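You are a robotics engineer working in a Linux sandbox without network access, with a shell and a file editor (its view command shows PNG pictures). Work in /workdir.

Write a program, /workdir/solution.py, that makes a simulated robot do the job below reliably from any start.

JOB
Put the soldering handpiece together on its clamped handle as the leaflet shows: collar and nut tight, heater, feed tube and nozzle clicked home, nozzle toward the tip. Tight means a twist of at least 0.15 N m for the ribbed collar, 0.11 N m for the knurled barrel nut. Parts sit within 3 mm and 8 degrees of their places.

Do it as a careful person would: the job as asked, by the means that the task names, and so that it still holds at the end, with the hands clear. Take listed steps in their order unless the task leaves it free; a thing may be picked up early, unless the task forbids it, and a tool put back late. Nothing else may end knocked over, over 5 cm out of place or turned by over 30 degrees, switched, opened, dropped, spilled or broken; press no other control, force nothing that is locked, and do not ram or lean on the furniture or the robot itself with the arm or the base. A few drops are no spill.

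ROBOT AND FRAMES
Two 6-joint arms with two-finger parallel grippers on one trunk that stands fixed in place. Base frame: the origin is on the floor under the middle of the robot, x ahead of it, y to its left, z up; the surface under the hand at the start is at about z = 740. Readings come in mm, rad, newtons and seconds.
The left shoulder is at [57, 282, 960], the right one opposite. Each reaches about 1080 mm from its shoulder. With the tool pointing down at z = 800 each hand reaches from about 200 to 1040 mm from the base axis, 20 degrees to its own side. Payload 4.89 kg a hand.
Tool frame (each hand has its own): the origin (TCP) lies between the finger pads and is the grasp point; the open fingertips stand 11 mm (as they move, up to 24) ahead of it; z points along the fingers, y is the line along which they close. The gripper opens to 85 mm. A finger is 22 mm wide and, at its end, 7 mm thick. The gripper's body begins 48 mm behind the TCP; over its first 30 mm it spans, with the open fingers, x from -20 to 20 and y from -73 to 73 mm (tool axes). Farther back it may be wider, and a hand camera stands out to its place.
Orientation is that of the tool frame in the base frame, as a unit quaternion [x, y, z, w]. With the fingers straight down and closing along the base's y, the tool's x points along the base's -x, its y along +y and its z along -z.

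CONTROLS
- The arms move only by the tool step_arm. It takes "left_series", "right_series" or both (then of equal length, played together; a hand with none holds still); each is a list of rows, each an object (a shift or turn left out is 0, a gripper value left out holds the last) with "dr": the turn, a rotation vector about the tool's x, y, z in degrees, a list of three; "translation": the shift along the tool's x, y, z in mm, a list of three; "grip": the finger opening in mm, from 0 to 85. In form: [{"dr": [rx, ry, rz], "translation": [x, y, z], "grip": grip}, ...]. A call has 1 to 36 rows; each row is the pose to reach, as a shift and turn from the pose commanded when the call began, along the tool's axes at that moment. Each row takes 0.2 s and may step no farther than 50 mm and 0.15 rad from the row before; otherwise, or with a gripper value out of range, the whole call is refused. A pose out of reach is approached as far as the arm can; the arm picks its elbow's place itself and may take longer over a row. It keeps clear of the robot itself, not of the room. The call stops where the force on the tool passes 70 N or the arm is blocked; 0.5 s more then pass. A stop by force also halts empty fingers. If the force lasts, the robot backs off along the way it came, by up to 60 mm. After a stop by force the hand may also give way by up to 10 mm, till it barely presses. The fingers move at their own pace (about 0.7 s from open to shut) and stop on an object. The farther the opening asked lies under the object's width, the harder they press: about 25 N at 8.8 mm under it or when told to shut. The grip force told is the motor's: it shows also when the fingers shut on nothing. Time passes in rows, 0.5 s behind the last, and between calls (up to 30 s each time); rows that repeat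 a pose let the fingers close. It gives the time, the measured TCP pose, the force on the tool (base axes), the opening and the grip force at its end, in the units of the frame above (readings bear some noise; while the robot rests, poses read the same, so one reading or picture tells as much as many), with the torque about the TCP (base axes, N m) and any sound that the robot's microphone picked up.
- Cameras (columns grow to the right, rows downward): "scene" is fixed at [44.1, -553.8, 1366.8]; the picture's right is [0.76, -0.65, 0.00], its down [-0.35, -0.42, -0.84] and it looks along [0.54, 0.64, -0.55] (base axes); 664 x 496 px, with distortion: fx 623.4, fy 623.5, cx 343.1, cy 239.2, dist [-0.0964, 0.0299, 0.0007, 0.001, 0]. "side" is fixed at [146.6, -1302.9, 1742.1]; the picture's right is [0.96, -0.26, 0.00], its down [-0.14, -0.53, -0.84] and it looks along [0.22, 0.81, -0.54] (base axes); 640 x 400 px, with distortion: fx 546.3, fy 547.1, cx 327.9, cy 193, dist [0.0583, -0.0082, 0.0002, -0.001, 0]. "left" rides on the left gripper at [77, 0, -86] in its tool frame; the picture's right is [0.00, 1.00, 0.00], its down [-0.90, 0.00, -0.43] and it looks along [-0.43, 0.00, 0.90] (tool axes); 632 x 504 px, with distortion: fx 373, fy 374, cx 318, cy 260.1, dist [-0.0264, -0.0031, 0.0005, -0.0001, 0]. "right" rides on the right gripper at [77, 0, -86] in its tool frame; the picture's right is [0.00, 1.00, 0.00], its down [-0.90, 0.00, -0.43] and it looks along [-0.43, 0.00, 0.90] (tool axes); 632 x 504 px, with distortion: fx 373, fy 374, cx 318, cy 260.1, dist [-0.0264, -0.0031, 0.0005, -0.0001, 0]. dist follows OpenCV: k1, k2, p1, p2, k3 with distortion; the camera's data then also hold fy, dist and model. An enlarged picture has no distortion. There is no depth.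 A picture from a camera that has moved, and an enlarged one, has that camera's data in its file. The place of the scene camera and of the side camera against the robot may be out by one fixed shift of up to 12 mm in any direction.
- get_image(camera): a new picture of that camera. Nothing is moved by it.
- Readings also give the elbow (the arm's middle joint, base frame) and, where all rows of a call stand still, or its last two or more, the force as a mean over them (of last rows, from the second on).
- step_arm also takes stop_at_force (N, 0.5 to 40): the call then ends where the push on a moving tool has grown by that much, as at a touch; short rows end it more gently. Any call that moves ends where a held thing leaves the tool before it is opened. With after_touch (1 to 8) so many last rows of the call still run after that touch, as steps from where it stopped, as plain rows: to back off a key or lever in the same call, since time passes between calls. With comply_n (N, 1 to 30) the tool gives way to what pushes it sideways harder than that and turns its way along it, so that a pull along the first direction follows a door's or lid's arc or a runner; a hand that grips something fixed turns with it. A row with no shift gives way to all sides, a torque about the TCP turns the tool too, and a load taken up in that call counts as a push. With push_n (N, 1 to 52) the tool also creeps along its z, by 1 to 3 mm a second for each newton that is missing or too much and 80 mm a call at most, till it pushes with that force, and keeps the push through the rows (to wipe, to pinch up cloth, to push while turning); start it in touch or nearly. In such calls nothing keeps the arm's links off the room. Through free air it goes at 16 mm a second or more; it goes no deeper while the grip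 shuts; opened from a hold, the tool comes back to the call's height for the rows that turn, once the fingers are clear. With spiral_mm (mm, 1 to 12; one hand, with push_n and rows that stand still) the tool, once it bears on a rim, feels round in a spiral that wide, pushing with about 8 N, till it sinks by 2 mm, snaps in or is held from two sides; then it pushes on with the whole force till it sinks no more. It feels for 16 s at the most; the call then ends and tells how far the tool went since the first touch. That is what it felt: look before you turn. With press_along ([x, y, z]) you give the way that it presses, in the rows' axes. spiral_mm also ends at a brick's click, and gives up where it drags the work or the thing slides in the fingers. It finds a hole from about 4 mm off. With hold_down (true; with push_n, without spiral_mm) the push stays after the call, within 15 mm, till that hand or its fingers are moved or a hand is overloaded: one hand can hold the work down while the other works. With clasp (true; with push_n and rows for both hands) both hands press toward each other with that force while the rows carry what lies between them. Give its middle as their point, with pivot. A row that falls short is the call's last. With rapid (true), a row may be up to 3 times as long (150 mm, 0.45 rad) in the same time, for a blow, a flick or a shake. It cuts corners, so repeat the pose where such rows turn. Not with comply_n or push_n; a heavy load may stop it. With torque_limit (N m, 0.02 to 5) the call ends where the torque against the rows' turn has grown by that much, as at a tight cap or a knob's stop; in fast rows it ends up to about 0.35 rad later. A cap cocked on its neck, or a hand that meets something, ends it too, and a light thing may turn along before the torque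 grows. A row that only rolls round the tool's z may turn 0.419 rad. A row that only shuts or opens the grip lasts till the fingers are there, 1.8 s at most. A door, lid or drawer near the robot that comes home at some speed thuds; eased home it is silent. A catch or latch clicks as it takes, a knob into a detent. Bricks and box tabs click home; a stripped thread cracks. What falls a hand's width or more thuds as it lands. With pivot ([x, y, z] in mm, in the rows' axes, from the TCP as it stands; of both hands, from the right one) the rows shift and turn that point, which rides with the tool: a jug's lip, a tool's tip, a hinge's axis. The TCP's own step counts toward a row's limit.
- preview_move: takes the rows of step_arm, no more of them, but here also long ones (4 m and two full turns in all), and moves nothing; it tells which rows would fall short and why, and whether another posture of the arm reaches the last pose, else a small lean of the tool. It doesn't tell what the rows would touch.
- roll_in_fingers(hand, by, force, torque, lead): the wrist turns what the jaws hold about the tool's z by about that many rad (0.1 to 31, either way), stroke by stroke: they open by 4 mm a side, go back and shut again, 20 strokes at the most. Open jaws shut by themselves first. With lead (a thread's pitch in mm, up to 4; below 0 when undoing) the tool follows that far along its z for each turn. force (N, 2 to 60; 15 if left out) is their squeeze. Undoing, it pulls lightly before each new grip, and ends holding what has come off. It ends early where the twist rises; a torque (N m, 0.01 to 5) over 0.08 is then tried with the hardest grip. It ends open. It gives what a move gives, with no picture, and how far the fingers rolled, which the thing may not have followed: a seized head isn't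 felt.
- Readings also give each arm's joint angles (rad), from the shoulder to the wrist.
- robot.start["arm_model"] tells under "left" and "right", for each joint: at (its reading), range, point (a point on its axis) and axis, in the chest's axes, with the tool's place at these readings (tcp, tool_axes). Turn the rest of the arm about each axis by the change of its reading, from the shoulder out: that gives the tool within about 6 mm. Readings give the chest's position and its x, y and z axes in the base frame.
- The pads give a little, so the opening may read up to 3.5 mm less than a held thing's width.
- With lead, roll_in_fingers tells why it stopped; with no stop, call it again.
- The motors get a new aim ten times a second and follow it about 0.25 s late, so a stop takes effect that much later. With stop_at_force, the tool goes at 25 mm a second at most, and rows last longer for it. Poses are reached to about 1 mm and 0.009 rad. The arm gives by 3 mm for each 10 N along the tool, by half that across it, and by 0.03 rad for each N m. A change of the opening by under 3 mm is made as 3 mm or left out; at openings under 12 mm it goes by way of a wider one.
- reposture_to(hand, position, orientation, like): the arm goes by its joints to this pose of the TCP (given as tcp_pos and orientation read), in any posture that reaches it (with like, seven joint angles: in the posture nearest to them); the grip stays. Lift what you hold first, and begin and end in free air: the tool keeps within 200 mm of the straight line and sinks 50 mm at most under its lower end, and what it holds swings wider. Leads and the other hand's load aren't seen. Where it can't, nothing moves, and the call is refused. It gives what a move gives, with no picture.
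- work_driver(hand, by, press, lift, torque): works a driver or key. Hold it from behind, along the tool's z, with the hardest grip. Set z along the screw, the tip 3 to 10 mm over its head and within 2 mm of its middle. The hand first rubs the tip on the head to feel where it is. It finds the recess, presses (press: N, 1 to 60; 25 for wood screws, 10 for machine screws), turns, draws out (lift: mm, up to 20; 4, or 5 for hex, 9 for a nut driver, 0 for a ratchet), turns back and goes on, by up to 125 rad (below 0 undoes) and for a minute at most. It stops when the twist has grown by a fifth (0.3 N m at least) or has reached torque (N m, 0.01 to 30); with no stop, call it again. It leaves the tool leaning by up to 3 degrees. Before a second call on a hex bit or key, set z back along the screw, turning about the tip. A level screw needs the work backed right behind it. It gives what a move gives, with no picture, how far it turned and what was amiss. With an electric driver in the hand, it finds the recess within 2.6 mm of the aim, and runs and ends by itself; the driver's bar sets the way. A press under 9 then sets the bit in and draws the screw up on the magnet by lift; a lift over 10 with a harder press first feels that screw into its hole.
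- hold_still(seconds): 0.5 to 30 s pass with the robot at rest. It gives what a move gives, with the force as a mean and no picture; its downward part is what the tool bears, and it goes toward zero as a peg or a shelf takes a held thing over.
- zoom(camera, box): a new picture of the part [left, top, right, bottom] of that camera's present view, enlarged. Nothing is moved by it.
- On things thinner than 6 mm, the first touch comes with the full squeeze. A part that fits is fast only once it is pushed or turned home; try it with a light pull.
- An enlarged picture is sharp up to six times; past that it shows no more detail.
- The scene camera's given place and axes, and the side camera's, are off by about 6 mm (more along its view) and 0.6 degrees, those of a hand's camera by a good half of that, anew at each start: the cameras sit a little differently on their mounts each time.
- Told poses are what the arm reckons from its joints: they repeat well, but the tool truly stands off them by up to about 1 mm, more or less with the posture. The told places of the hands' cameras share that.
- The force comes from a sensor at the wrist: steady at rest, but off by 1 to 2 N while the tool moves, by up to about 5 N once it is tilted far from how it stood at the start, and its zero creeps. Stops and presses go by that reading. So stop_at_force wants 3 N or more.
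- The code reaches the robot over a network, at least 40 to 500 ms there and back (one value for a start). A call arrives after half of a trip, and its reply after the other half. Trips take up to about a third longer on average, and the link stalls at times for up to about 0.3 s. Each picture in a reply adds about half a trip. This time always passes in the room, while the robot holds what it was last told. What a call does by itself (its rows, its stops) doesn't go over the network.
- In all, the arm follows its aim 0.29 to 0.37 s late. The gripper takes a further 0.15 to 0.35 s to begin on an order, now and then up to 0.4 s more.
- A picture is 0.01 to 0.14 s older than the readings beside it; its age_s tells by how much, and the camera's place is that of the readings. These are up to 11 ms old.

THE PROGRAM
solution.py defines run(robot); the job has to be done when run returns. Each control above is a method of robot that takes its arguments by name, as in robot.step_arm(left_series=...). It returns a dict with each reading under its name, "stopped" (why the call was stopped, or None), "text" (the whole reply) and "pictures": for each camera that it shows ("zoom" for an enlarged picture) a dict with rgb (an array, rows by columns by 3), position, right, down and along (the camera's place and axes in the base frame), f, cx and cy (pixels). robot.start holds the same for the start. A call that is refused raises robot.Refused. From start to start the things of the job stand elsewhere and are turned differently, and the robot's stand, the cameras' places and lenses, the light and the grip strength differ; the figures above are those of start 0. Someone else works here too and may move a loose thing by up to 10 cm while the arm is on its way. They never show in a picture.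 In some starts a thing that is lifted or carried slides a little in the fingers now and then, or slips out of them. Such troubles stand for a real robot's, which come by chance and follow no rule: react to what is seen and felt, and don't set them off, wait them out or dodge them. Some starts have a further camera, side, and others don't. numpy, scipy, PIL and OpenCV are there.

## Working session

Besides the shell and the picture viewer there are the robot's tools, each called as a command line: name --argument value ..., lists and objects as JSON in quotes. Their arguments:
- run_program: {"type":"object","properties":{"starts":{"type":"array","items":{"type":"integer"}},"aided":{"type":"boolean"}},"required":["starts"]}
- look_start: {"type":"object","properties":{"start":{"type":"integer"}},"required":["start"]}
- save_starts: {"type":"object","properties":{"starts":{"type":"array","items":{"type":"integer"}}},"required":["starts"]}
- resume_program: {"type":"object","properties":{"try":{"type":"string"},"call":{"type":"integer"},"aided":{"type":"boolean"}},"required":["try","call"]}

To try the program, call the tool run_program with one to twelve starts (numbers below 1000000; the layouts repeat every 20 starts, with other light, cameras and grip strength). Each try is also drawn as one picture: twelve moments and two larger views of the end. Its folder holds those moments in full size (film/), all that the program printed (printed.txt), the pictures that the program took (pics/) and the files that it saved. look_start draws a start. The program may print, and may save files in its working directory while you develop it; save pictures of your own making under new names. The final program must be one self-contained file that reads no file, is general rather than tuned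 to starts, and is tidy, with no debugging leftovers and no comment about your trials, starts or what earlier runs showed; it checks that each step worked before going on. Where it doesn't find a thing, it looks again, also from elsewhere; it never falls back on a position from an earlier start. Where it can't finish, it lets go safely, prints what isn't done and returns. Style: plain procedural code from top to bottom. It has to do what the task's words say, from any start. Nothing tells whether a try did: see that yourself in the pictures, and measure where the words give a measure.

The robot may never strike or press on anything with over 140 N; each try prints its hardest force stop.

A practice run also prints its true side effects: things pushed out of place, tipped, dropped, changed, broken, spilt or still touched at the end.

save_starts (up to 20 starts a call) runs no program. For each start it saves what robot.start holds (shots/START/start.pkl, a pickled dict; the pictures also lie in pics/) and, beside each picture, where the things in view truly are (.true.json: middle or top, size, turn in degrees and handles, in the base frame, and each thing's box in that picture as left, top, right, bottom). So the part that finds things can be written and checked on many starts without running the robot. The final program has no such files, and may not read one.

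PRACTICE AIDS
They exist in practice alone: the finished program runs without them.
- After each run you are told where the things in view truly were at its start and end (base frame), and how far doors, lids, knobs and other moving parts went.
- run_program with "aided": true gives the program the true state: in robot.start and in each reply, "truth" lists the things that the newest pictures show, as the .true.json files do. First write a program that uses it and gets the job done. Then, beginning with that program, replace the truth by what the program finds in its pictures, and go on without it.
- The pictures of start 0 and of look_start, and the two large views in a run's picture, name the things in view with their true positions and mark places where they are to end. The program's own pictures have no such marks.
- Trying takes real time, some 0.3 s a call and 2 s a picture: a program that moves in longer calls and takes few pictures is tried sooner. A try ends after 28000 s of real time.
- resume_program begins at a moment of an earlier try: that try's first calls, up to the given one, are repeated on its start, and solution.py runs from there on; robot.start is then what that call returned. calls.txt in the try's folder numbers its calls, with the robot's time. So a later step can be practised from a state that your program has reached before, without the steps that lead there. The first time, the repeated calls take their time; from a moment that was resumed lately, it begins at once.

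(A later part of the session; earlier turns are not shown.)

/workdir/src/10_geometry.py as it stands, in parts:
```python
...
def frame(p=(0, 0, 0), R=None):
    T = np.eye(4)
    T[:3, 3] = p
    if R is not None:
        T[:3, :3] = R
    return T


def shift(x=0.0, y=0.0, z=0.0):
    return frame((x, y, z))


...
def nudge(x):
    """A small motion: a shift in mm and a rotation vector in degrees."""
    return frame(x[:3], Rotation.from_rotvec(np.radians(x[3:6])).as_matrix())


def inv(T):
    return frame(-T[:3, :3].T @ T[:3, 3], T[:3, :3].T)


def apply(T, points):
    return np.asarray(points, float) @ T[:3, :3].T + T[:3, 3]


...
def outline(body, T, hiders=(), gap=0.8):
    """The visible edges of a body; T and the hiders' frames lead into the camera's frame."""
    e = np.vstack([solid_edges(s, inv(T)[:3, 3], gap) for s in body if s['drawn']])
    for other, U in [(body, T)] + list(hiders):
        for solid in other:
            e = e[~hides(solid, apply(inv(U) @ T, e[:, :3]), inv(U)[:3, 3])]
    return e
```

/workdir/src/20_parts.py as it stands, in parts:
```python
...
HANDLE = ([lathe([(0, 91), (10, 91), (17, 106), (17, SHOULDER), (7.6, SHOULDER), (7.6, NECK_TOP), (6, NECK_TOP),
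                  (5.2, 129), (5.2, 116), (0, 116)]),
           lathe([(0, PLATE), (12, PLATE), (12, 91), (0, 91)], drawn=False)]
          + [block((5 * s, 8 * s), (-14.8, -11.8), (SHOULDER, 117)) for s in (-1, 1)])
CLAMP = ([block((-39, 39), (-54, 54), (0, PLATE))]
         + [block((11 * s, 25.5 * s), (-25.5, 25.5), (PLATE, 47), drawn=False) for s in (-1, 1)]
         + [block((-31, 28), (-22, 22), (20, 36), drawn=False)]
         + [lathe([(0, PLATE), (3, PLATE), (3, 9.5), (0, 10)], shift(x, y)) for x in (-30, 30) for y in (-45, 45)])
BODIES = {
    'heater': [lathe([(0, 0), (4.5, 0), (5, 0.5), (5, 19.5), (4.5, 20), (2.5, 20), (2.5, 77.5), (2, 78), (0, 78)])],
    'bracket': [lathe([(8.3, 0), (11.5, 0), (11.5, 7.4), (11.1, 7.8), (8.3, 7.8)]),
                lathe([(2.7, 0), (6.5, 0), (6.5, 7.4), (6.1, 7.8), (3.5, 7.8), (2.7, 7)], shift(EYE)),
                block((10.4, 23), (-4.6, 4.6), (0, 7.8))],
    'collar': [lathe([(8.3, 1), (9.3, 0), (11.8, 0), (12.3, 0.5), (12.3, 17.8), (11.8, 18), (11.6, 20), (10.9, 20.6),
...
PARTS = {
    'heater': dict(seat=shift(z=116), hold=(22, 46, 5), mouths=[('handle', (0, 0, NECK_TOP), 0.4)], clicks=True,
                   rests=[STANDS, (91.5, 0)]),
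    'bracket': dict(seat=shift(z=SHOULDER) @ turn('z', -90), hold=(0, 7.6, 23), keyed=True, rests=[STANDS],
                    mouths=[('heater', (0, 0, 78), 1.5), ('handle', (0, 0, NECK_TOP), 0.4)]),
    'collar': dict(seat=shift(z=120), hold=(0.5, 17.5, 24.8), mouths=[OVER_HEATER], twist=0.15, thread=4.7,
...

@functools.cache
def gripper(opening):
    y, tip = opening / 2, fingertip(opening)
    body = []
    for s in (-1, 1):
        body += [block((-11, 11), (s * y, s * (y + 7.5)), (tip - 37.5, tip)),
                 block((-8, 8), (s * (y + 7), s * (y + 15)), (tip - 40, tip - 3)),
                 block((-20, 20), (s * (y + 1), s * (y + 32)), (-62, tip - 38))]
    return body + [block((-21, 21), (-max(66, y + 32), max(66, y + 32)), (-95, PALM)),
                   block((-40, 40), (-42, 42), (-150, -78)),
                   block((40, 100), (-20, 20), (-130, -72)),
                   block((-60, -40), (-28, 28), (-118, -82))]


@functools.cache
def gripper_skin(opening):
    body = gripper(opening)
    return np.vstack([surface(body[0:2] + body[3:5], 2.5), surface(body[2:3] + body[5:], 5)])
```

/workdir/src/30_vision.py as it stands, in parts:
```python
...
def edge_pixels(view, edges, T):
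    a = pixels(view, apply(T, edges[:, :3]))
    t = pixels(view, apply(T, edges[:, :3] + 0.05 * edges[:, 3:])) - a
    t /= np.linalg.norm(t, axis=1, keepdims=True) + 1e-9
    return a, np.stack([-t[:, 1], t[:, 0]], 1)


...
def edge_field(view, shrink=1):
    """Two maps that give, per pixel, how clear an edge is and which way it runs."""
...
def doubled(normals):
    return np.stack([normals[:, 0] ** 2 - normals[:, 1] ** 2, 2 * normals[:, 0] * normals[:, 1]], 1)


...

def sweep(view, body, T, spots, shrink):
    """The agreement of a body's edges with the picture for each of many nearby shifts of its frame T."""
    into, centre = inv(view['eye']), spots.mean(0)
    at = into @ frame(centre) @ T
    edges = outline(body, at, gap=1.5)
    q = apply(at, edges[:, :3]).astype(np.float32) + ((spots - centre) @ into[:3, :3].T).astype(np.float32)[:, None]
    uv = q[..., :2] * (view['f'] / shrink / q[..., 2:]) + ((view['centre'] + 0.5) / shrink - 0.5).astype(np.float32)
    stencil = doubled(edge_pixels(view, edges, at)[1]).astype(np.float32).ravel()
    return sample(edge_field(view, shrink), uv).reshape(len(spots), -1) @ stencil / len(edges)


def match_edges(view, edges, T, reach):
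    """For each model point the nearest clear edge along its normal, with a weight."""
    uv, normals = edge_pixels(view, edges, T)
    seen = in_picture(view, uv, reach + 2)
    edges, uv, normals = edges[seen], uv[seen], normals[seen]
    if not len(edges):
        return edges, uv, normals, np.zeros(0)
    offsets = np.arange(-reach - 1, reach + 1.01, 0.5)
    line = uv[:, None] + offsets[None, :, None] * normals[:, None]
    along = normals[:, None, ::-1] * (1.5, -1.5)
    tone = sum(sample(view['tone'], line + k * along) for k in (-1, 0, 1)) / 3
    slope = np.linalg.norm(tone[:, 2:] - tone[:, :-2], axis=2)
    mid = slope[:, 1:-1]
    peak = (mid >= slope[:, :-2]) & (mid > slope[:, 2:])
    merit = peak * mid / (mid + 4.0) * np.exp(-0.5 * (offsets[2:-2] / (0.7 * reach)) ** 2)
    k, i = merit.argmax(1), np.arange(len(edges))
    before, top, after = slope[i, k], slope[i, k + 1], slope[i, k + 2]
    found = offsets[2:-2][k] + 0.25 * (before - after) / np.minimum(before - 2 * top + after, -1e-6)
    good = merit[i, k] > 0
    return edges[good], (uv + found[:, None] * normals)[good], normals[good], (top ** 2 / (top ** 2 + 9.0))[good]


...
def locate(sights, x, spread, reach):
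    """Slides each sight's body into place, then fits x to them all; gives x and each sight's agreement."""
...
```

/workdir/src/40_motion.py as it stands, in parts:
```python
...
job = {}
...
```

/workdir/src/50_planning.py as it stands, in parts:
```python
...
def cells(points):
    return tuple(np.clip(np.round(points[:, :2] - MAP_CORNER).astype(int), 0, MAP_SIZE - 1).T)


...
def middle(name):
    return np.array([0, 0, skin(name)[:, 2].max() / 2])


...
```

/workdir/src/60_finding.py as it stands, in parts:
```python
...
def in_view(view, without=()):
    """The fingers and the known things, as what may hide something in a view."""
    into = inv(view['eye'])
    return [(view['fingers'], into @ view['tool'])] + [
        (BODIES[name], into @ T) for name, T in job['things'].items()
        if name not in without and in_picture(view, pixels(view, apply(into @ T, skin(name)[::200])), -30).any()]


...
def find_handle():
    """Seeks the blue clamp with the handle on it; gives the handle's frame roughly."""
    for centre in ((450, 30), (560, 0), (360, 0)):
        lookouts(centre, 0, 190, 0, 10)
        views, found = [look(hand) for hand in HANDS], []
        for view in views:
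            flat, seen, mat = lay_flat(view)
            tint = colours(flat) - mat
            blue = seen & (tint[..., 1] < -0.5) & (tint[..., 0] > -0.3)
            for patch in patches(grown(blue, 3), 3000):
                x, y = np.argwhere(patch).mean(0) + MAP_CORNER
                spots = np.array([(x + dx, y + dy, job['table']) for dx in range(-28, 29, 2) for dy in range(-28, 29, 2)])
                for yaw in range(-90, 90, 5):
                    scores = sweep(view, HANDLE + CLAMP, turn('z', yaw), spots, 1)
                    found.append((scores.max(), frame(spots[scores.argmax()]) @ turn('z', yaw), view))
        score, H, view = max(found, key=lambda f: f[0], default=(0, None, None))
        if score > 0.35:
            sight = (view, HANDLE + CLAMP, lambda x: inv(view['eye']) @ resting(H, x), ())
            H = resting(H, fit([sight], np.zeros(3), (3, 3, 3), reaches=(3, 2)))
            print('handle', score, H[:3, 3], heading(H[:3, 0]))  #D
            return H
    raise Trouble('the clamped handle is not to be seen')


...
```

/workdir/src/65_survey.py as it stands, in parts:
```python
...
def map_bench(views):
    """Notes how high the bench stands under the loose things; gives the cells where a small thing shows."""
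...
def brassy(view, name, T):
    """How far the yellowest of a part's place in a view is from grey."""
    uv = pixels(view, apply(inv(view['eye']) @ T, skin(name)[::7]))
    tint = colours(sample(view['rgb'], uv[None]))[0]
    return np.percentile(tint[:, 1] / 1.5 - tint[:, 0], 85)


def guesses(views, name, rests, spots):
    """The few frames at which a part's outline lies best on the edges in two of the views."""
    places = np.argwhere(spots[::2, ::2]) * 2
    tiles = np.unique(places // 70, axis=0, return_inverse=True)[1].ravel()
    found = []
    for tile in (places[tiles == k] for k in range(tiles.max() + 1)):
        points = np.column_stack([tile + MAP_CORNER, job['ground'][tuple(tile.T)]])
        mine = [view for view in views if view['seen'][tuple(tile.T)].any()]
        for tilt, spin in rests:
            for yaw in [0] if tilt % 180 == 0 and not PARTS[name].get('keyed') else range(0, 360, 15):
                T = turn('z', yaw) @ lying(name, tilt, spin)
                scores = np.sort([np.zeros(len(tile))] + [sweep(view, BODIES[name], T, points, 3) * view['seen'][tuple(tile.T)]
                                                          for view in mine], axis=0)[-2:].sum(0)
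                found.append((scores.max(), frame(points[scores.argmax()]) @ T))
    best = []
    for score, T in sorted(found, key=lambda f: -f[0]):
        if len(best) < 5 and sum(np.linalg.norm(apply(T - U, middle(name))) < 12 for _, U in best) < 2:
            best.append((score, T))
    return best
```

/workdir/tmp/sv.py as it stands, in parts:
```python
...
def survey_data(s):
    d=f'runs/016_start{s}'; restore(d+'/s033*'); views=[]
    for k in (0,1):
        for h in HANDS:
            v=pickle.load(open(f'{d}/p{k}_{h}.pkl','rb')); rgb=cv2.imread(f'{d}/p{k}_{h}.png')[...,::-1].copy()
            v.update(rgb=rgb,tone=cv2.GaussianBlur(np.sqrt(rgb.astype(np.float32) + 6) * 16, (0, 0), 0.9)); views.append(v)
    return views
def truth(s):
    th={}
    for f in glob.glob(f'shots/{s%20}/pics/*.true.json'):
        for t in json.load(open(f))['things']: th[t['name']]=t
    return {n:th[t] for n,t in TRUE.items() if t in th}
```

```bash
cd /workdir && python3 - <<'E'
s=open('src/30_vision.py').read()
a=s.index('def sweep'); b=s.index('def match_edges')
s=s[:a]+'''@functools.cache
def rough_outline(name, way):
    """A thing's edges as seen from far along a way in its own frame."""
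    eye = np.array(way) * 450 / np.linalg.norm(way) + middle(name)
    return outline(HANDLE + CLAMP if name == 'handle' else BODIES[name], frame(-eye), gap=1.8)


def sweep(view, name, T, spots, shrink):
    """The agreement of a thing's edges with the picture for each of many nearby shifts of its frame T."""
    into, centre = inv(view['eye']), spots.mean(0)
    at = into @ frame(centre) @ T
    way = inv(at)[:3, 3] - middle(name)
    edges = rough_outline(name, tuple(np.round(8 * way / np.linalg.norm(way))))
    q, steps = np.float32(apply(at, edges[:, :3])).T, np.float32((spots - centre) @ into[:3, :3].T).T
    scale, origin = np.float32(view['f'] / shrink) / (q[2] + steps[2, :, None]), np.float32((view['centre'] + 0.5) / shrink - 0.5)
    field = cv2.remap(edge_field(view, shrink), (q[0] + steps[0, :, None]) * scale + origin[0],
                      (q[1] + steps[1, :, None]) * scale + origin[1], cv2.INTER_LINEAR)
    return field.reshape(len(spots), -1) @ np.float32(doubled(edge_pixels(view, edges, at)[1])).ravel() / len(edges)


'''+s[b:]
open('src/30_vision.py','w').write(s)
s=open('src/60_finding.py').read()
s=s.replace("sweep(view, HANDLE + CLAMP, turn","sweep(view, 'handle', turn")
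open('src/60_finding.py','w').write(s)
s=open('src/65_survey.py').read()
s=s.replace("sweep(view, BODIES[name], T, points, 3)","sweep(view, name, T, points, 3)")
s+='''

def check(views, name, T):
    """Fits a guess at a loose part in all views that show it; gives its agreement in the best two, and its frame."""
    centre = frame(apply(T, middle(name)))
    views = [view for view in views if view['seen'][cells(centre[None, :3, 3])][0]]
    upright = abs(T[2, 2]) > 0.98
    across = np.cross((0, 0, 1), T[:3, 2])

    def posed(x):
        return centre @ nudge([*x[:3], 0, 0, x[3]]) @ nudge([0, 0, 0, *(x[4] * across)]) @ inv(centre) @ T

    sights = [(view, BODIES[name], lambda x, k=k, view=view: shift(*x[5 + 2 * k:7 + 2 * k]) @ inv(view['eye']) @ posed(x),
               in_view(view, [name])) for k, view in enumerate(views)]
    spread = [2, 2, 1 if upright else 3, 0.01 if upright and not PARTS[name].get('keyed') else 6, 4] + [0.7] * 2 * len(views)
    x, scores = locate(sights, np.zeros(len(spread)), spread, 3)
    print('      ', name, centre[:3, 3], np.array(scores), x[:5], np.array([brassy(view, name, posed(x)) for view in views]))  #D
    return sum(sorted(scores)[-2:]) / 2, posed(x)
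'''
open('src/65_survey.py','w').write(s)
E
cat > tmp/f5.py <<'E'
from tmp.sv import *
import sys
for s in map(int,sys.argv[1:]):
    views=survey_data(s); t=time.time()
    spots=map_bench(views); print(s,time.time()-t,spots.sum(),job['sides'])
    tr=truth(s)
    for n in PARTS:
        t=time.time(); g=guesses(views,n,PARTS[n]['rests'][:1],spots); t1=time.time()
        c=[check(views,n,T) for _,T in g]
        print('  %-8s %.1fs %.1fs'%(n,t1-t,time.time()-t1),' | '.join('%.2f %.2f d=%.0f'%(sc,f,np.linalg.norm(apply(T,middle(n))[:2]-tr[n]['centre'][:2])) for (sc,_),(f,T) in zip(g,c)))
E
./py tmp/f5.py 32 28 > tmp/o1.txt & ./py tmp/f5.py 20 34 > tmp/o2.txt; wait; cat tmp/o[12].txt | grep -v '^     '; grep -m1 -A9 '^       bracket' tmp/o1.txt
```

```text
32 6.414074659347534 27538 [-502  584]
  heater   0.8s 7.8s 1.19 0.72 d=2 | 0.88 0.72 d=2 | 0.65 0.40 d=349 | 0.64 0.36 d=351 | 0.63 0.34 d=214
  bracket  10.9s 3.7s 1.37 0.76 d=14 | 1.06 0.59 d=15 | 1.02 0.49 d=207 | 1.01 0.50 d=208 | 0.69 0.32 d=12
  collar   8.7s 4.0s 1.12 0.58 d=2 | 0.90 0.43 d=2 | 0.82 0.33 d=102 | 0.82 0.34 d=99 | 0.78 0.35 d=108
  spacer   0.3s 2.2s 1.18 0.89 d=2 | 1.07 0.53 d=184 | 0.84 0.46 d=108 | 0.83 0.61 d=96 | 0.82 0.43 d=230
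  tip      0.6s 2.4s 0.85 0.67 d=2 | 0.78 0.43 d=362 | 0.77 0.42 d=367 | 0.73 0.39 d=62 | 0.71 0.31 d=81
  barrel   0.7s 3.1s 1.51 0.83 d=3 | 0.95 0.44 d=123 | 0.74 0.44 d=122 | 0.73 0.51 d=269 | 0.70 0.38 d=116
  nut      0.4s 2.6s 1.70 0.92 d=2 | 1.20 0.92 d=2 | 1.09 0.65 d=210 | 0.96 0.46 d=295 | 0.90 0.48 d=295
  tube     0.5s 2.3s 0.94 0.73 d=3 | 0.54 0.34 d=345 | 0.50 0.32 d=126 | 0.47 0.29 d=117 | 0.47 0.38 d=337
  nozzle   6.0s 2.6s 0.94 0.70 d=8 | 0.89 0.58 d=8 | 0.73 0.44 d=400 | 0.72 0.35 d=188 | 0.65 0.50 d=56
28 4.160489559173584 27282 [-397  599]
  heater   0.7s 5.4s 1.27 0.74 d=1 | 0.76 0.39 d=185 | 0.69 0.37 d=56 | 0.67 0.38 d=159 | 0.65 0.34 d=77
  bracket  8.7s 3.9s 1.35 0.79 d=11 | 1.17 0.58 d=11 | 0.78 0.41 d=218 | 0.77 0.40 d=217 | 0.69 0.32 d=19
  collar   7.9s 3.6s 0.83 0.42 d=2 | 0.82 0.37 d=202 | 0.80 0.34 d=200 | 0.79 0.26 d=158 | 0.78 0.30 d=275
  spacer   0.2s 2.1s 1.54 0.92 d=2 | 1.30 0.60 d=110 | 1.07 0.49 d=81 | 0.92 0.53 d=144 | 0.84 0.45 d=448
  tip      0.3s 2.8s 0.89 0.67 d=1 | 0.88 0.43 d=208 | 0.80 0.39 d=362 | 0.79 0.41 d=138 | 0.73 0.38 d=59
  barrel   0.4s 3.1s 1.00 0.45 d=217 | 0.71 0.54 d=94 | 0.65 0.40 d=133 | 0.64 0.34 d=9 | 0.59 0.37 d=210
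  nut      0.4s 2.6s 1.77 0.91 d=1 | 1.22 0.65 d=229 | 1.06 0.62 d=225 | 0.98 0.40 d=285 | 0.83 0.43 d=268
  tube     0.4s 3.0s 0.97 0.74 d=2 | 0.55 0.35 d=341 | 0.54 0.30 d=130 | 0.45 0.30 d=350 | 0.42 0.24 d=237
  nozzle   5.2s 2.5s 0.97 0.71 d=7 | 0.91 0.47 d=7 | 0.76 0.43 d=286 | 0.71 0.52 d=60 | 0.70 0.37 d=288
20 6.234441518783569 29427 [-490  589]
  heater   0.9s 8.0s 1.30 0.77 d=1 | 0.94 0.77 d=1 | 0.71 0.30 d=73 | 0.67 0.34 d=347 | 0.66 0.29 d=77
  bracket  11.7s 4.4s 1.47 0.79 d=10 | 1.40 0.79 d=10 | 0.80 0.38 d=125 | 0.79 0.39 d=125 | 0.66 0.32 d=290
  collar   11.6s 3.9s 1.12 0.76 d=2 | 0.99 0.39 d=5 | 0.88 0.44 d=247 | 0.86 0.41 d=146 | 0.85 0.41 d=147
  spacer   0.4s 2.4s 1.60 0.92 d=2 | 1.35 0.54 d=71 | 0.92 0.64 d=291 | 0.81 0.41 d=153 | 0.80 0.45 d=83
  tip      0.6s 2.3s 0.94 0.68 d=1 | 0.80 0.45 d=361 | 0.79 0.44 d=207 | 0.78 0.62 d=222 | 0.75 0.44 d=362
  barrel   0.5s 2.6s 1.53 0.81 d=1 | 0.97 0.45 d=284 | 0.72 0.35 d=286 | 0.72 0.40 d=146 | 0.71 0.50 d=164
  nut      0.6s 2.7s 1.77 0.93 d=2 | 1.16 0.63 d=118 | 1.16 0.65 d=119 | 1.07 0.47 d=416 | 0.75 0.35 d=415
  tube     0.7s 2.9s 0.89 0.75 d=2 | 0.66 0.35 d=291 | 0.57 0.38 d=342 | 0.50 0.40 d=141 | 0.50 0.28 d=129
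  nozzle   7.3s 2.9s 0.96 0.73 d=8 | 0.90 0.46 d=8 | 0.71 0.41 d=66 | 0.68 0.42 d=66 | 0.66 0.51 d=62
34 4.723297595977783 28888 [-494  590]
  heater   0.7s 7.0s 1.26 0.77 d=1 | 1.07 0.77 d=1 | 0.69 0.36 d=210 | 0.66 0.36 d=212 | 0.64 0.27 d=125
  bracket  9.4s 3.8s 1.29 0.75 d=11 | 1.19 0.75 d=11 | 0.83 0.40 d=179 | 0.83 0.41 d=179 | 0.62 0.31 d=280
  collar   8.9s 4.0s 0.86 0.71 d=1 | 0.83 0.30 d=155 | 0.82 0.56 d=1 | 0.79 0.37 d=161 | 0.78 0.34 d=248
  spacer   0.3s 2.0s 1.24 0.89 d=2 | 0.98 0.44 d=517 | 0.96 0.68 d=193 | 0.94 0.39 d=275 | 0.76 0.45 d=127
  tip      0.3s 2.4s 0.93 0.68 d=1 | 0.82 0.43 d=362 | 0.81 0.68 d=1 | 0.80 0.43 d=363 | 0.79 0.39 d=213
  barrel   0.4s 2.8s 1.37 0.83 d=1 | 0.79 0.40 d=423 | 0.75 0.41 d=127 | 0.74 0.53 d=319 | 0.69 0.36 d=430
  nut      0.2s 2.5s 1.73 0.92 d=1 | 1.04 0.63 d=168 | 0.99 0.63 d=168 | 0.92 0.41 d=316 | 0.87 0.41 d=316
  tube     0.4s 2.8s 0.79 0.73 d=0 | 0.67 0.33 d=425 | 0.58 0.31 d=133 | 0.53 0.35 d=343 | 0.50 0.31 d=133
  nozzle   5.3s 2.4s 0.79 0.52 d=9 | 0.79 0.68 d=9 | 0.69 0.45 d=61 | 0.68 0.33 d=405 | 0.63 0.50 d=402
       bracket [ 708.   -128.    743.82] [0.69 0.73 0.79] [-0.84  0.63 -0.5  -3.56  0.  ] [0.11 0.09 0.08]
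       bracket [ 704.   -126.    743.82] [0.6  0.59 0.56] [-0.05 -0.88 -0.8   4.42  0.  ] [0.11 0.09 0.08]
       bracket [516.   -42.   743.82] [0.43 0.5  0.38 0.47] [-1.64 -1.09  5.4   3.38  0.  ] [0.76 0.78 0.72 0.79]
       bracket [514.   -40.   743.82] [0.36 0.51 0.24 0.49] [-0.06 -1.97  3.29  2.74  0.  ] [0.68 0.77 0.58 0.79]
       bracket [ 706.   -100.    743.82] [0.36 0.28 0.25] [ 1.02 -1.15 -1.19  3.35  0.  ] [0.11 0.08 0.08]
  bracket  10.9s 3.7s 1.37 0.76 d=14 | 1.06 0.59 d=15 | 1.02 0.49 d=207 | 1.01 0.50 d=208 | 0.69 0.32 d=12
       collar [496.    50.   752.59] [0.54 0.42 0.62] [-0.13 -0.08 -0.08  0.34  0.23] [0.14 0.2  0.14]
       collar [494.    52.   752.59] [0.23 0.49 0.19 0.38] [ 1.23 -1.16 -0.97 -2.86 -0.87] [0.12 0.13 0.18 0.13]
       collar [526.   -48.   752.59] [ 0.37  0.29 -0.08  0.26] [-1.49  0.31  2.41 -7.49  0.96] [0.76 0.72 0.49 0.78]
       collar [528.   -44.   752.59] [ 0.24  0.44 -0.39  0.  ] [-1.25  0.8   0.34  0.51  0.63] [0.76 0.74 0.47 0.74]
```

```bash
cd /workdir; ls; ls src tmp; wc -l src/*
```

```text
build.py
dev.py
dev_shape.py
dm.py
lib0.py
log.sh
mkres.py
mos.py
pics
py
runs
shots
solution.py
src
start0
tmp
src:
00_head.py
05_debug.py
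10_geometry.py
20_parts.py
30_vision.py
40_motion.py
50_planning.py
60_finding.py
65_survey.py
70_handling.py

tmp:
_res.py
c1.py
c2.py
c3.py
cal4.npy
cal6.pkl
f0.py
f1.py
f2.py
f3.py
f4.py
f5.py
geo1.py
geo2.py
geo3.py
geo4.py
leaf0.png
leaf1.png
leaf2.png
m.png
m1.png
m2.png
m3.png
m4.png
o1.txt
o2.txt
p1.py
scenes0.png
scenes1.png
sum.py
sv.py
x1.py
x2.py
x3.py
x4.py
    9 src/00_head.py
   26 src/05_debug.py
  147 src/10_geometry.py
   90 src/20_parts.py
  185 src/30_vision.py
  184 src/40_motion.py
  182 src/50_planning.py
  132 src/60_finding.py
   88 src/65_survey.py
  120 src/70_handling.py
 1163 total
```

```bash
cd /workdir; cat src/00_head.py src/05_debug.py src/10_geometry.py src/20_parts.py
```

```text
"""Assembles the soldering handpiece on its clamped handle."""
import functools
import itertools
import math

import cv2
import numpy as np
from scipy.optimize import least_squares
from scipy.spatial.transform import Rotation
import pickle, time  #D
np.set_printoptions(precision=2, suppress=True, linewidth=170)  #D
DBG = {'n': 0, 'calls': 0}  #D
def trace(control, arguments, reply):  #D
    DBG['calls'] += 1  #D
    if control in ('zoom', 'get_image'): return  #D
    extra = [l for l in reply['text'].split('\n') if not l.startswith(('left_', 'right_', 'chest', 'time_s')) and 'joints allow' not in l]  #D
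    a = {k: (len(v) if k.endswith('series') else v) for k, v in arguments.items()}  #D
    h = arguments.get('hand') or ('left' if 'left_series' in arguments else 'right')  #D
    if extra or len(a) > 1: print('   #%d t=%.0f' % (DBG['calls'], reply.get('time_s', 0)), control, a, reply.get(h + '_tcp_pos'), 'F', reply.get(h + '_contact_force'), 'w', reply.get(h + '_gripper_width'), '|', ' '.join(extra)[:500])  #D
def keep(view):  #D
    view['n'] = DBG['calls']  #D
    pickle.dump({k: v for k, v in view.items() if k in ('eye', 'tool', 'told', 'f', 'centre', 'hand')}, open('v%03d.pkl' % view['n'], 'wb'))  #D
def show(tag, view, items=()):  #D
    im = (255 * (view['rgb'][..., ::-1] / 255.) ** .7).astype(np.uint8).copy()  #D
    for k, (body, T, hid) in enumerate(items):  #D
        uv, _ = edge_pixels(view, outline(body, T, hid, 1.0), T)  #D
        for u in uv[in_picture(view, uv)]: cv2.circle(im, tuple(np.round(u * 16).astype(int)), 13, [(0, 0, 255), (255, 0, 255), (0, 255, 255), (255, 255, 0)][k % 4], -1, cv2.LINE_AA, 4)  #D
    cv2.imwrite('d%03d_%s.jpg' % (view['n'], tag), im)  #D
def show_sights(tag, sights, x):  #D
    for n in {s[0]['n'] for s in sights}:  #D
        mine = [s for s in sights if s[0]['n'] == n]  #D
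        show(tag, mine[0][0], [(b, p(x), h) for _, b, p, h in mine])  #D
def snap(tag):  #D
    pickle.dump({k: v for k, v in job.items() if k not in ('robot', 'read', 'views')} | {'read': {k: v for k, v in job['read'].items() if k != 'pictures'}}, open('s%03d_%s.pkl' % (DBG['calls'], tag), 'wb'))  #D
    print('== snap', tag, 'call', DBG['calls'], 't', job['read']['time_s'], 'cpu %.0f' % time.process_time())  #D


# ---------------------------------------------------------------- frames

def frame(p=(0, 0, 0), R=None):
    T = np.eye(4)
    T[:3, 3] = p
    if R is not None:
        T[:3, :3] = R
    return T


def shift(x=0.0, y=0.0, z=0.0):
    return frame((x, y, z))


def turn(axis, degrees):
    return frame(R=Rotation.from_euler(axis, degrees, degrees=True).as_matrix())


def nudge(x):
    """A small motion: a shift in mm and a rotation vector in degrees."""
    return frame(x[:3], Rotation.from_rotvec(np.radians(x[3:6])).as_matrix())


def inv(T):
    return frame(-T[:3, :3].T @ T[:3, 3], T[:3, :3].T)


def apply(T, points):
    return np.asarray(points, float) @ T[:3, :3].T + T[:3, 3]


def rotvec(T):
    return np.degrees(Rotation.from_matrix(T[:3, :3]).as_rotvec())


def heading(v):
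    return math.degrees(math.atan2(v[1], v[0]))


def wrap(degrees):
    return (degrees + 180.0) % 360.0 - 180.0


def lean(T):
    """Angle between a frame's z axis and the vertical."""
    return math.degrees(math.acos(np.clip(T[2, 2], -1, 1)))


# ---------------------------------------------------------------- solids

def block(xs, ys, zs, at=None, drawn=True):
    return {'span': np.sort(np.array([xs, ys, zs], float)).T, 'drawn': drawn,
            'at': np.eye(4) if at is None else at}


def lathe(profile, at=None, drawn=True):
    """A turned solid from its closed (radius, height) profile."""
    profile = np.array(profile, float)
    radius, top, low = *profile.max(0), profile[:, 1].min()
    grid = np.zeros((int((top - low + 2) * 10), int((radius + 1) * 10)), np.uint8)
    cv2.fillPoly(grid, [np.round((profile - (0, low - 1)) * 10).astype(np.int32)], 1)
    grid = cv2.erode(grid, np.ones((3, 3), np.uint8), borderType=cv2.BORDER_REPLICATE)
    return dict(block((-radius, radius), (-radius, radius), (low, top), at, drawn), profile=profile, grid=grid > 0)


def surface(body, gap):
    """Points all over a body's faces."""
    pieces = []
    for solid in body:
        if 'profile' in solid:
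            ring = np.vstack([np.linspace(a, b, int(np.linalg.norm(b - a) / gap) + 2)
                              for a, b in zip(solid['profile'], np.roll(solid['profile'], -1, axis=0))])
            a = np.linspace(0, 2 * np.pi, int(2 * np.pi * ring[:, 0].max() / gap) + 4, endpoint=False)
            points = np.stack(np.broadcast_arrays(ring[:, :1] * np.cos(a), ring[:, :1] * np.sin(a), ring[:, 1:]), -1)
        else:
            ticks = [np.linspace(lo, hi, int((hi - lo) / gap) + 2) for lo, hi in solid['span'].T]
            points = np.vstack([np.stack(np.meshgrid(*ticks[:k], solid['span'][:, k], *ticks[k + 1:]), -1).reshape(-1, 3)
                                for k in range(3)])
        pieces.append(apply(solid['at'], points.reshape(-1, 3)))
    return np.vstack(pieces)


def hides(solid, points, eye):
    """Which of the points the solid covers as seen from eye."""
    M = inv(solid['at'])
    p = apply(M, points)
    way = apply(M, eye) - p
    way = way / np.linalg.norm(way, axis=1, keepdims=True) + 1e-9
    a, b = (solid['span'][0] + 0.1 - p) / way, (solid['span'][1] - 0.1 - p) / way
    near, far = np.maximum(np.minimum(a, b).max(1), 0.3), np.maximum(a, b).min(1)
    hit = near < far
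    if 'grid' in solid and hit.any():
        t = near[hit, None] + (far - near)[hit, None] * np.linspace(0, 1, 48) ** 1.5
        q = p[hit, None] + t[..., None] * way[hit, None]
        r = np.minimum(np.round(np.hypot(q[..., 0], q[..., 1]) * 10), solid['grid'].shape[1] - 1).astype(int)
        z = np.round((q[..., 2] - solid['span'][0, 2] + 1) * 10).astype(int)
        hit[hit] = solid['grid'][z, r].any(1)
    return hit


def segment(a, b, gap):
    a, b = np.array(a, float), np.array(b, float)
    length = np.linalg.norm(b - a)
    n = max(1, int(length / gap))
    t = (np.arange(n)[:, None] + 0.5) / n
    return np.hstack([a + t * (b - a), np.tile((b - a) / length, (n, 1))])


def solid_edges(solid, eye, gap):
    """Points with tangents along a solid's creases and its contour as seen from eye."""
    pieces = []
    if 'profile' not in solid:
        lo, hi = solid['span']
        for k in range(3):
            for u, v in itertools.product((lo, hi), repeat=2):
                a = np.zeros(3)
                a[k], a[k - 1], a[k - 2] = lo[k], u[k - 1], v[k - 2]
                b = a.copy()
                b[k] = hi[k]
                pieces.append(segment(a, b, gap))
    else:
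        e = apply(inv(solid['at']), eye)
        far, bearing = max(math.hypot(e[0], e[1]), 1e-6), math.atan2(e[1], e[0])
        profile = solid['profile']
        for (r0, z0), (r1, z1) in zip(profile, np.roll(profile, -1, axis=0)):
            if r0 > 0.4:
                a = np.linspace(0, 2 * np.pi, max(12, int(2 * np.pi * r0 / gap)), endpoint=False)
                pieces.append(np.stack([r0 * np.cos(a), r0 * np.sin(a), z0 + 0 * a,
                                        -np.sin(a), np.cos(a), 0 * a], 1))
            if z1 - z0 > 0.9 and r0 + r1 > 0:
                c = (r0 + (r1 - r0) / (z1 - z0) * (e[2] - z0)) / far
                for a in ((bearing - math.acos(c), bearing + math.acos(c)) if abs(c) < 1 else ()):
                    pieces.append(segment((r0 * math.cos(a), r0 * math.sin(a), z0),
                                          (r1 * math.cos(a), r1 * math.sin(a), z1), gap))
    e = np.vstack(pieces)
    return np.hstack([apply(solid['at'], e[:, :3]), e[:, 3:] @ solid['at'][:3, :3].T])


def outline(body, T, hiders=(), gap=0.8):
    """The visible edges of a body; T and the hiders' frames lead into the camera's frame."""
    e = np.vstack([solid_edges(s, inv(T)[:3, 3], gap) for s in body if s['drawn']])
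    for other, U in [(body, T)] + list(hiders):
        for solid in other:
            e = e[~hides(solid, apply(inv(U) @ T, e[:, :3]), inv(U)[:3, 3])]
    return e


# ---------------------------------------------------------------- the kit
# Parts have their origin at the middle of their lower end, z up as they sit on the handle.
# The handle's origin is on the table, with the lugs toward -y.

SHOULDER, NECK_TOP, EYE, PLATE = 112.0, 130.0, 28.0, 8.0

HANDLE = ([lathe([(0, 91), (10, 91), (17, 106), (17, SHOULDER), (7.6, SHOULDER), (7.6, NECK_TOP), (6, NECK_TOP),
                  (5.2, 129), (5.2, 116), (0, 116)]),
           lathe([(0, PLATE), (12, PLATE), (12, 91), (0, 91)], drawn=False)]
          + [block((5 * s, 8 * s), (-14.8, -11.8), (SHOULDER, 117)) for s in (-1, 1)])
CLAMP = ([block((-39, 39), (-54, 54), (0, PLATE))]
         + [block((11 * s, 25.5 * s), (-25.5, 25.5), (PLATE, 47), drawn=False) for s in (-1, 1)]
         + [block((-31, 28), (-22, 22), (20, 36), drawn=False)]
         + [lathe([(0, PLATE), (3, PLATE), (3, 9.5), (0, 10)], shift(x, y)) for x in (-30, 30) for y in (-45, 45)])

BODIES = {
    'heater': [lathe([(0, 0), (4.5, 0), (5, 0.5), (5, 19.5), (4.5, 20), (2.5, 20), (2.5, 77.5), (2, 78), (0, 78)])],
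    'bracket': [lathe([(8.3, 0), (11.5, 0), (11.5, 7.4), (11.1, 7.8), (8.3, 7.8)]),
                lathe([(2.7, 0), (6.5, 0), (6.5, 7.4), (6.1, 7.8), (3.5, 7.8), (2.7, 7)], shift(EYE)),
                block((10.4, 23), (-4.6, 4.6), (0, 7.8))],
    'collar': [lathe([(8.3, 1), (9.3, 0), (11.8, 0), (12.3, 0.5), (12.3, 17.8), (11.8, 18), (11.6, 20), (10.9, 20.6),
                      (7.8, 20.6), (7.8, 31.2), (3, 31.2), (3, 22), (5.5, 22), (5.5, 12), (8.3, 12)])],
    'spacer': [lathe([(2.8, 0), (4.5, 0), (4.5, 14.5), (4.07, 15), (2.8, 15)])],
    'tip': [lathe([(2.7, 0), (4.5, 0), (4.5, 31.4), (3.1, 32), (3.1, 41.6), (0.6, 56.5), (0, 56.5), (0, 31), (2.7, 31)])],
    'barrel': [lathe([(4.8, 0), (7.6, 0), (7.6, 1.25), (6.35, 1.25), (6.35, 49), (5.76, 49.5), (3.5, 49.5),
                      (3.5, 46.5), (4.8, 46.5)])],
    'nut': [lathe([(8.3, 0), (11.4, 0), (11.4, 14.4), (11.06, 14.8), (6.7, 14.8), (6.7, 9.6), (8.3, 9.6)])],
    'tube': [lathe([(0, 0), (2.4, 0), (2.4, 8), (5.1, 8), (5.1, 21.3), (4.6, 21.8), (2.4, 21.8), (2.4, 41.7), (5.1, 41.7),
                    (5.1, 55.1), (4.6, 55.6), (1.8, 55.6), (1.8, 62.6), (1, 63.6), (0, 63.6)])],
    'nozzle': [lathe([(2, 0), (5.1, 0), (5.1, 13.1), (4.6, 13.6), (1.58, 13.6), (1.58, 28), (0, 28), (0, 8), (2, 8)]),
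               lathe([(0, 2), (1.58, 2), (1.58, 27), (0, 27)], shift(z=29.5) @ turn('y', 50.8))],
}

# seat: the part's place on the handle; hold: the stretch that the fingers may take, and its width;
# mouths: what it passes on its way down, where, and how closely in line; thread: how far over its seat it
# comes to rest before it is screwed down; rests: how it may stand or lie when loose, as (tilt, spin).
OVER_HEATER = ('heater', (0, 0, 78), 0.4)
STANDS, LIES, ON_ITS_HEAD = (0, 0), (90, 0), (180, 0)
PARTS = {
    'heater': dict(seat=shift(z=116), hold=(22, 46, 5), mouths=[('handle', (0, 0, NECK_TOP), 0.4)], clicks=True,
                   rests=[STANDS, (91.5, 0)]),
    'bracket': dict(seat=shift(z=SHOULDER) @ turn('z', -90), hold=(0, 7.6, 23), keyed=True, rests=[STANDS],
                    mouths=[('heater', (0, 0, 78), 1.5), ('handle', (0, 0, NECK_TOP), 0.4)]),
    'collar': dict(seat=shift(z=120), hold=(0.5, 17.5, 24.8), mouths=[OVER_HEATER], twist=0.15, thread=4.7,
                   rests=[(110, 0), STANDS, LIES, ON_ITS_HEAD]),
    'spacer': dict(seat=shift(z=151.5), hold=(3, 14.5, 9), mouths=[OVER_HEATER], brass=True, rests=[STANDS, LIES]),
    'tip': dict(seat=shift(z=166.6), hold=(16, 31, 9), mouths=[OVER_HEATER], rests=[STANDS, LIES]),
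    'barrel': dict(seat=shift(z=151.5), hold=(22, 44, 12.7), mouths=[('tip', (0, 0, 56.5), 0.4)],
                   rests=[STANDS, (91.5, 0), ON_ITS_HEAD]),
    'nut': dict(seat=shift(z=144), hold=(3, 14.4, 23), twist=0.11, thread=4.0, brass=True,
                mouths=[('tip', (0, 0, 56.5), 1.5), ('barrel', (0, 0, 49.5), 0.4)], rests=[STANDS, LIES, ON_ITS_HEAD]),
    'tube': dict(seat=shift(0, -EYE, SHOULDER), hold=(42, 55, 10.2), mouths=[('bracket', (EYE, 0, 7.8), 0.4)],
                 clicks=True, rests=[STANDS, LIES]),
    'nozzle': dict(seat=shift(0, -EYE, 168) @ turn('z', 90), hold=(2, 13, 10.2), mouths=[('tube', (0, 0, 63.6), 0.4)],
                   clicks=True, keyed=True, rests=[STANDS, (90, 80), (90, -80)]),
}
BODIES['handle'] = HANDLE


# ---------------------------------------------------------------- the gripper

DOWN = turn('y', 180)
PALM = -48.0


def fingertip(opening):
    """How far the fingertips stand ahead of the TCP."""
    return math.sqrt(57.1 ** 2 - (opening / 2 - 4.9) ** 2) - 33.2


@functools.cache
def gripper(opening):
    y, tip = opening / 2, fingertip(opening)
    body = []
    for s in (-1, 1):
        body += [block((-11, 11), (s * y, s * (y + 7.5)), (tip - 37.5, tip)),
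                 block((-8, 8), (s * (y + 7), s * (y + 15)), (tip - 40, tip - 3)),
                 block((-20, 20), (s * (y + 1), s * (y + 32)), (-62, tip - 38))]
    return body + [block((-21, 21), (-max(66, y + 32), max(66, y + 32)), (-95, PALM)),
                   block((-40, 40), (-42, 42), (-150, -78)),
                   block((40, 100), (-20, 20), (-130, -72)),
                   block((-60, -40), (-28, 28), (-118, -82))]


@functools.cache
def gripper_skin(opening):
    body = gripper(opening)
    return np.vstack([surface(body[0:2] + body[3:5], 2.5), surface(body[2:3] + body[5:], 5)])
```

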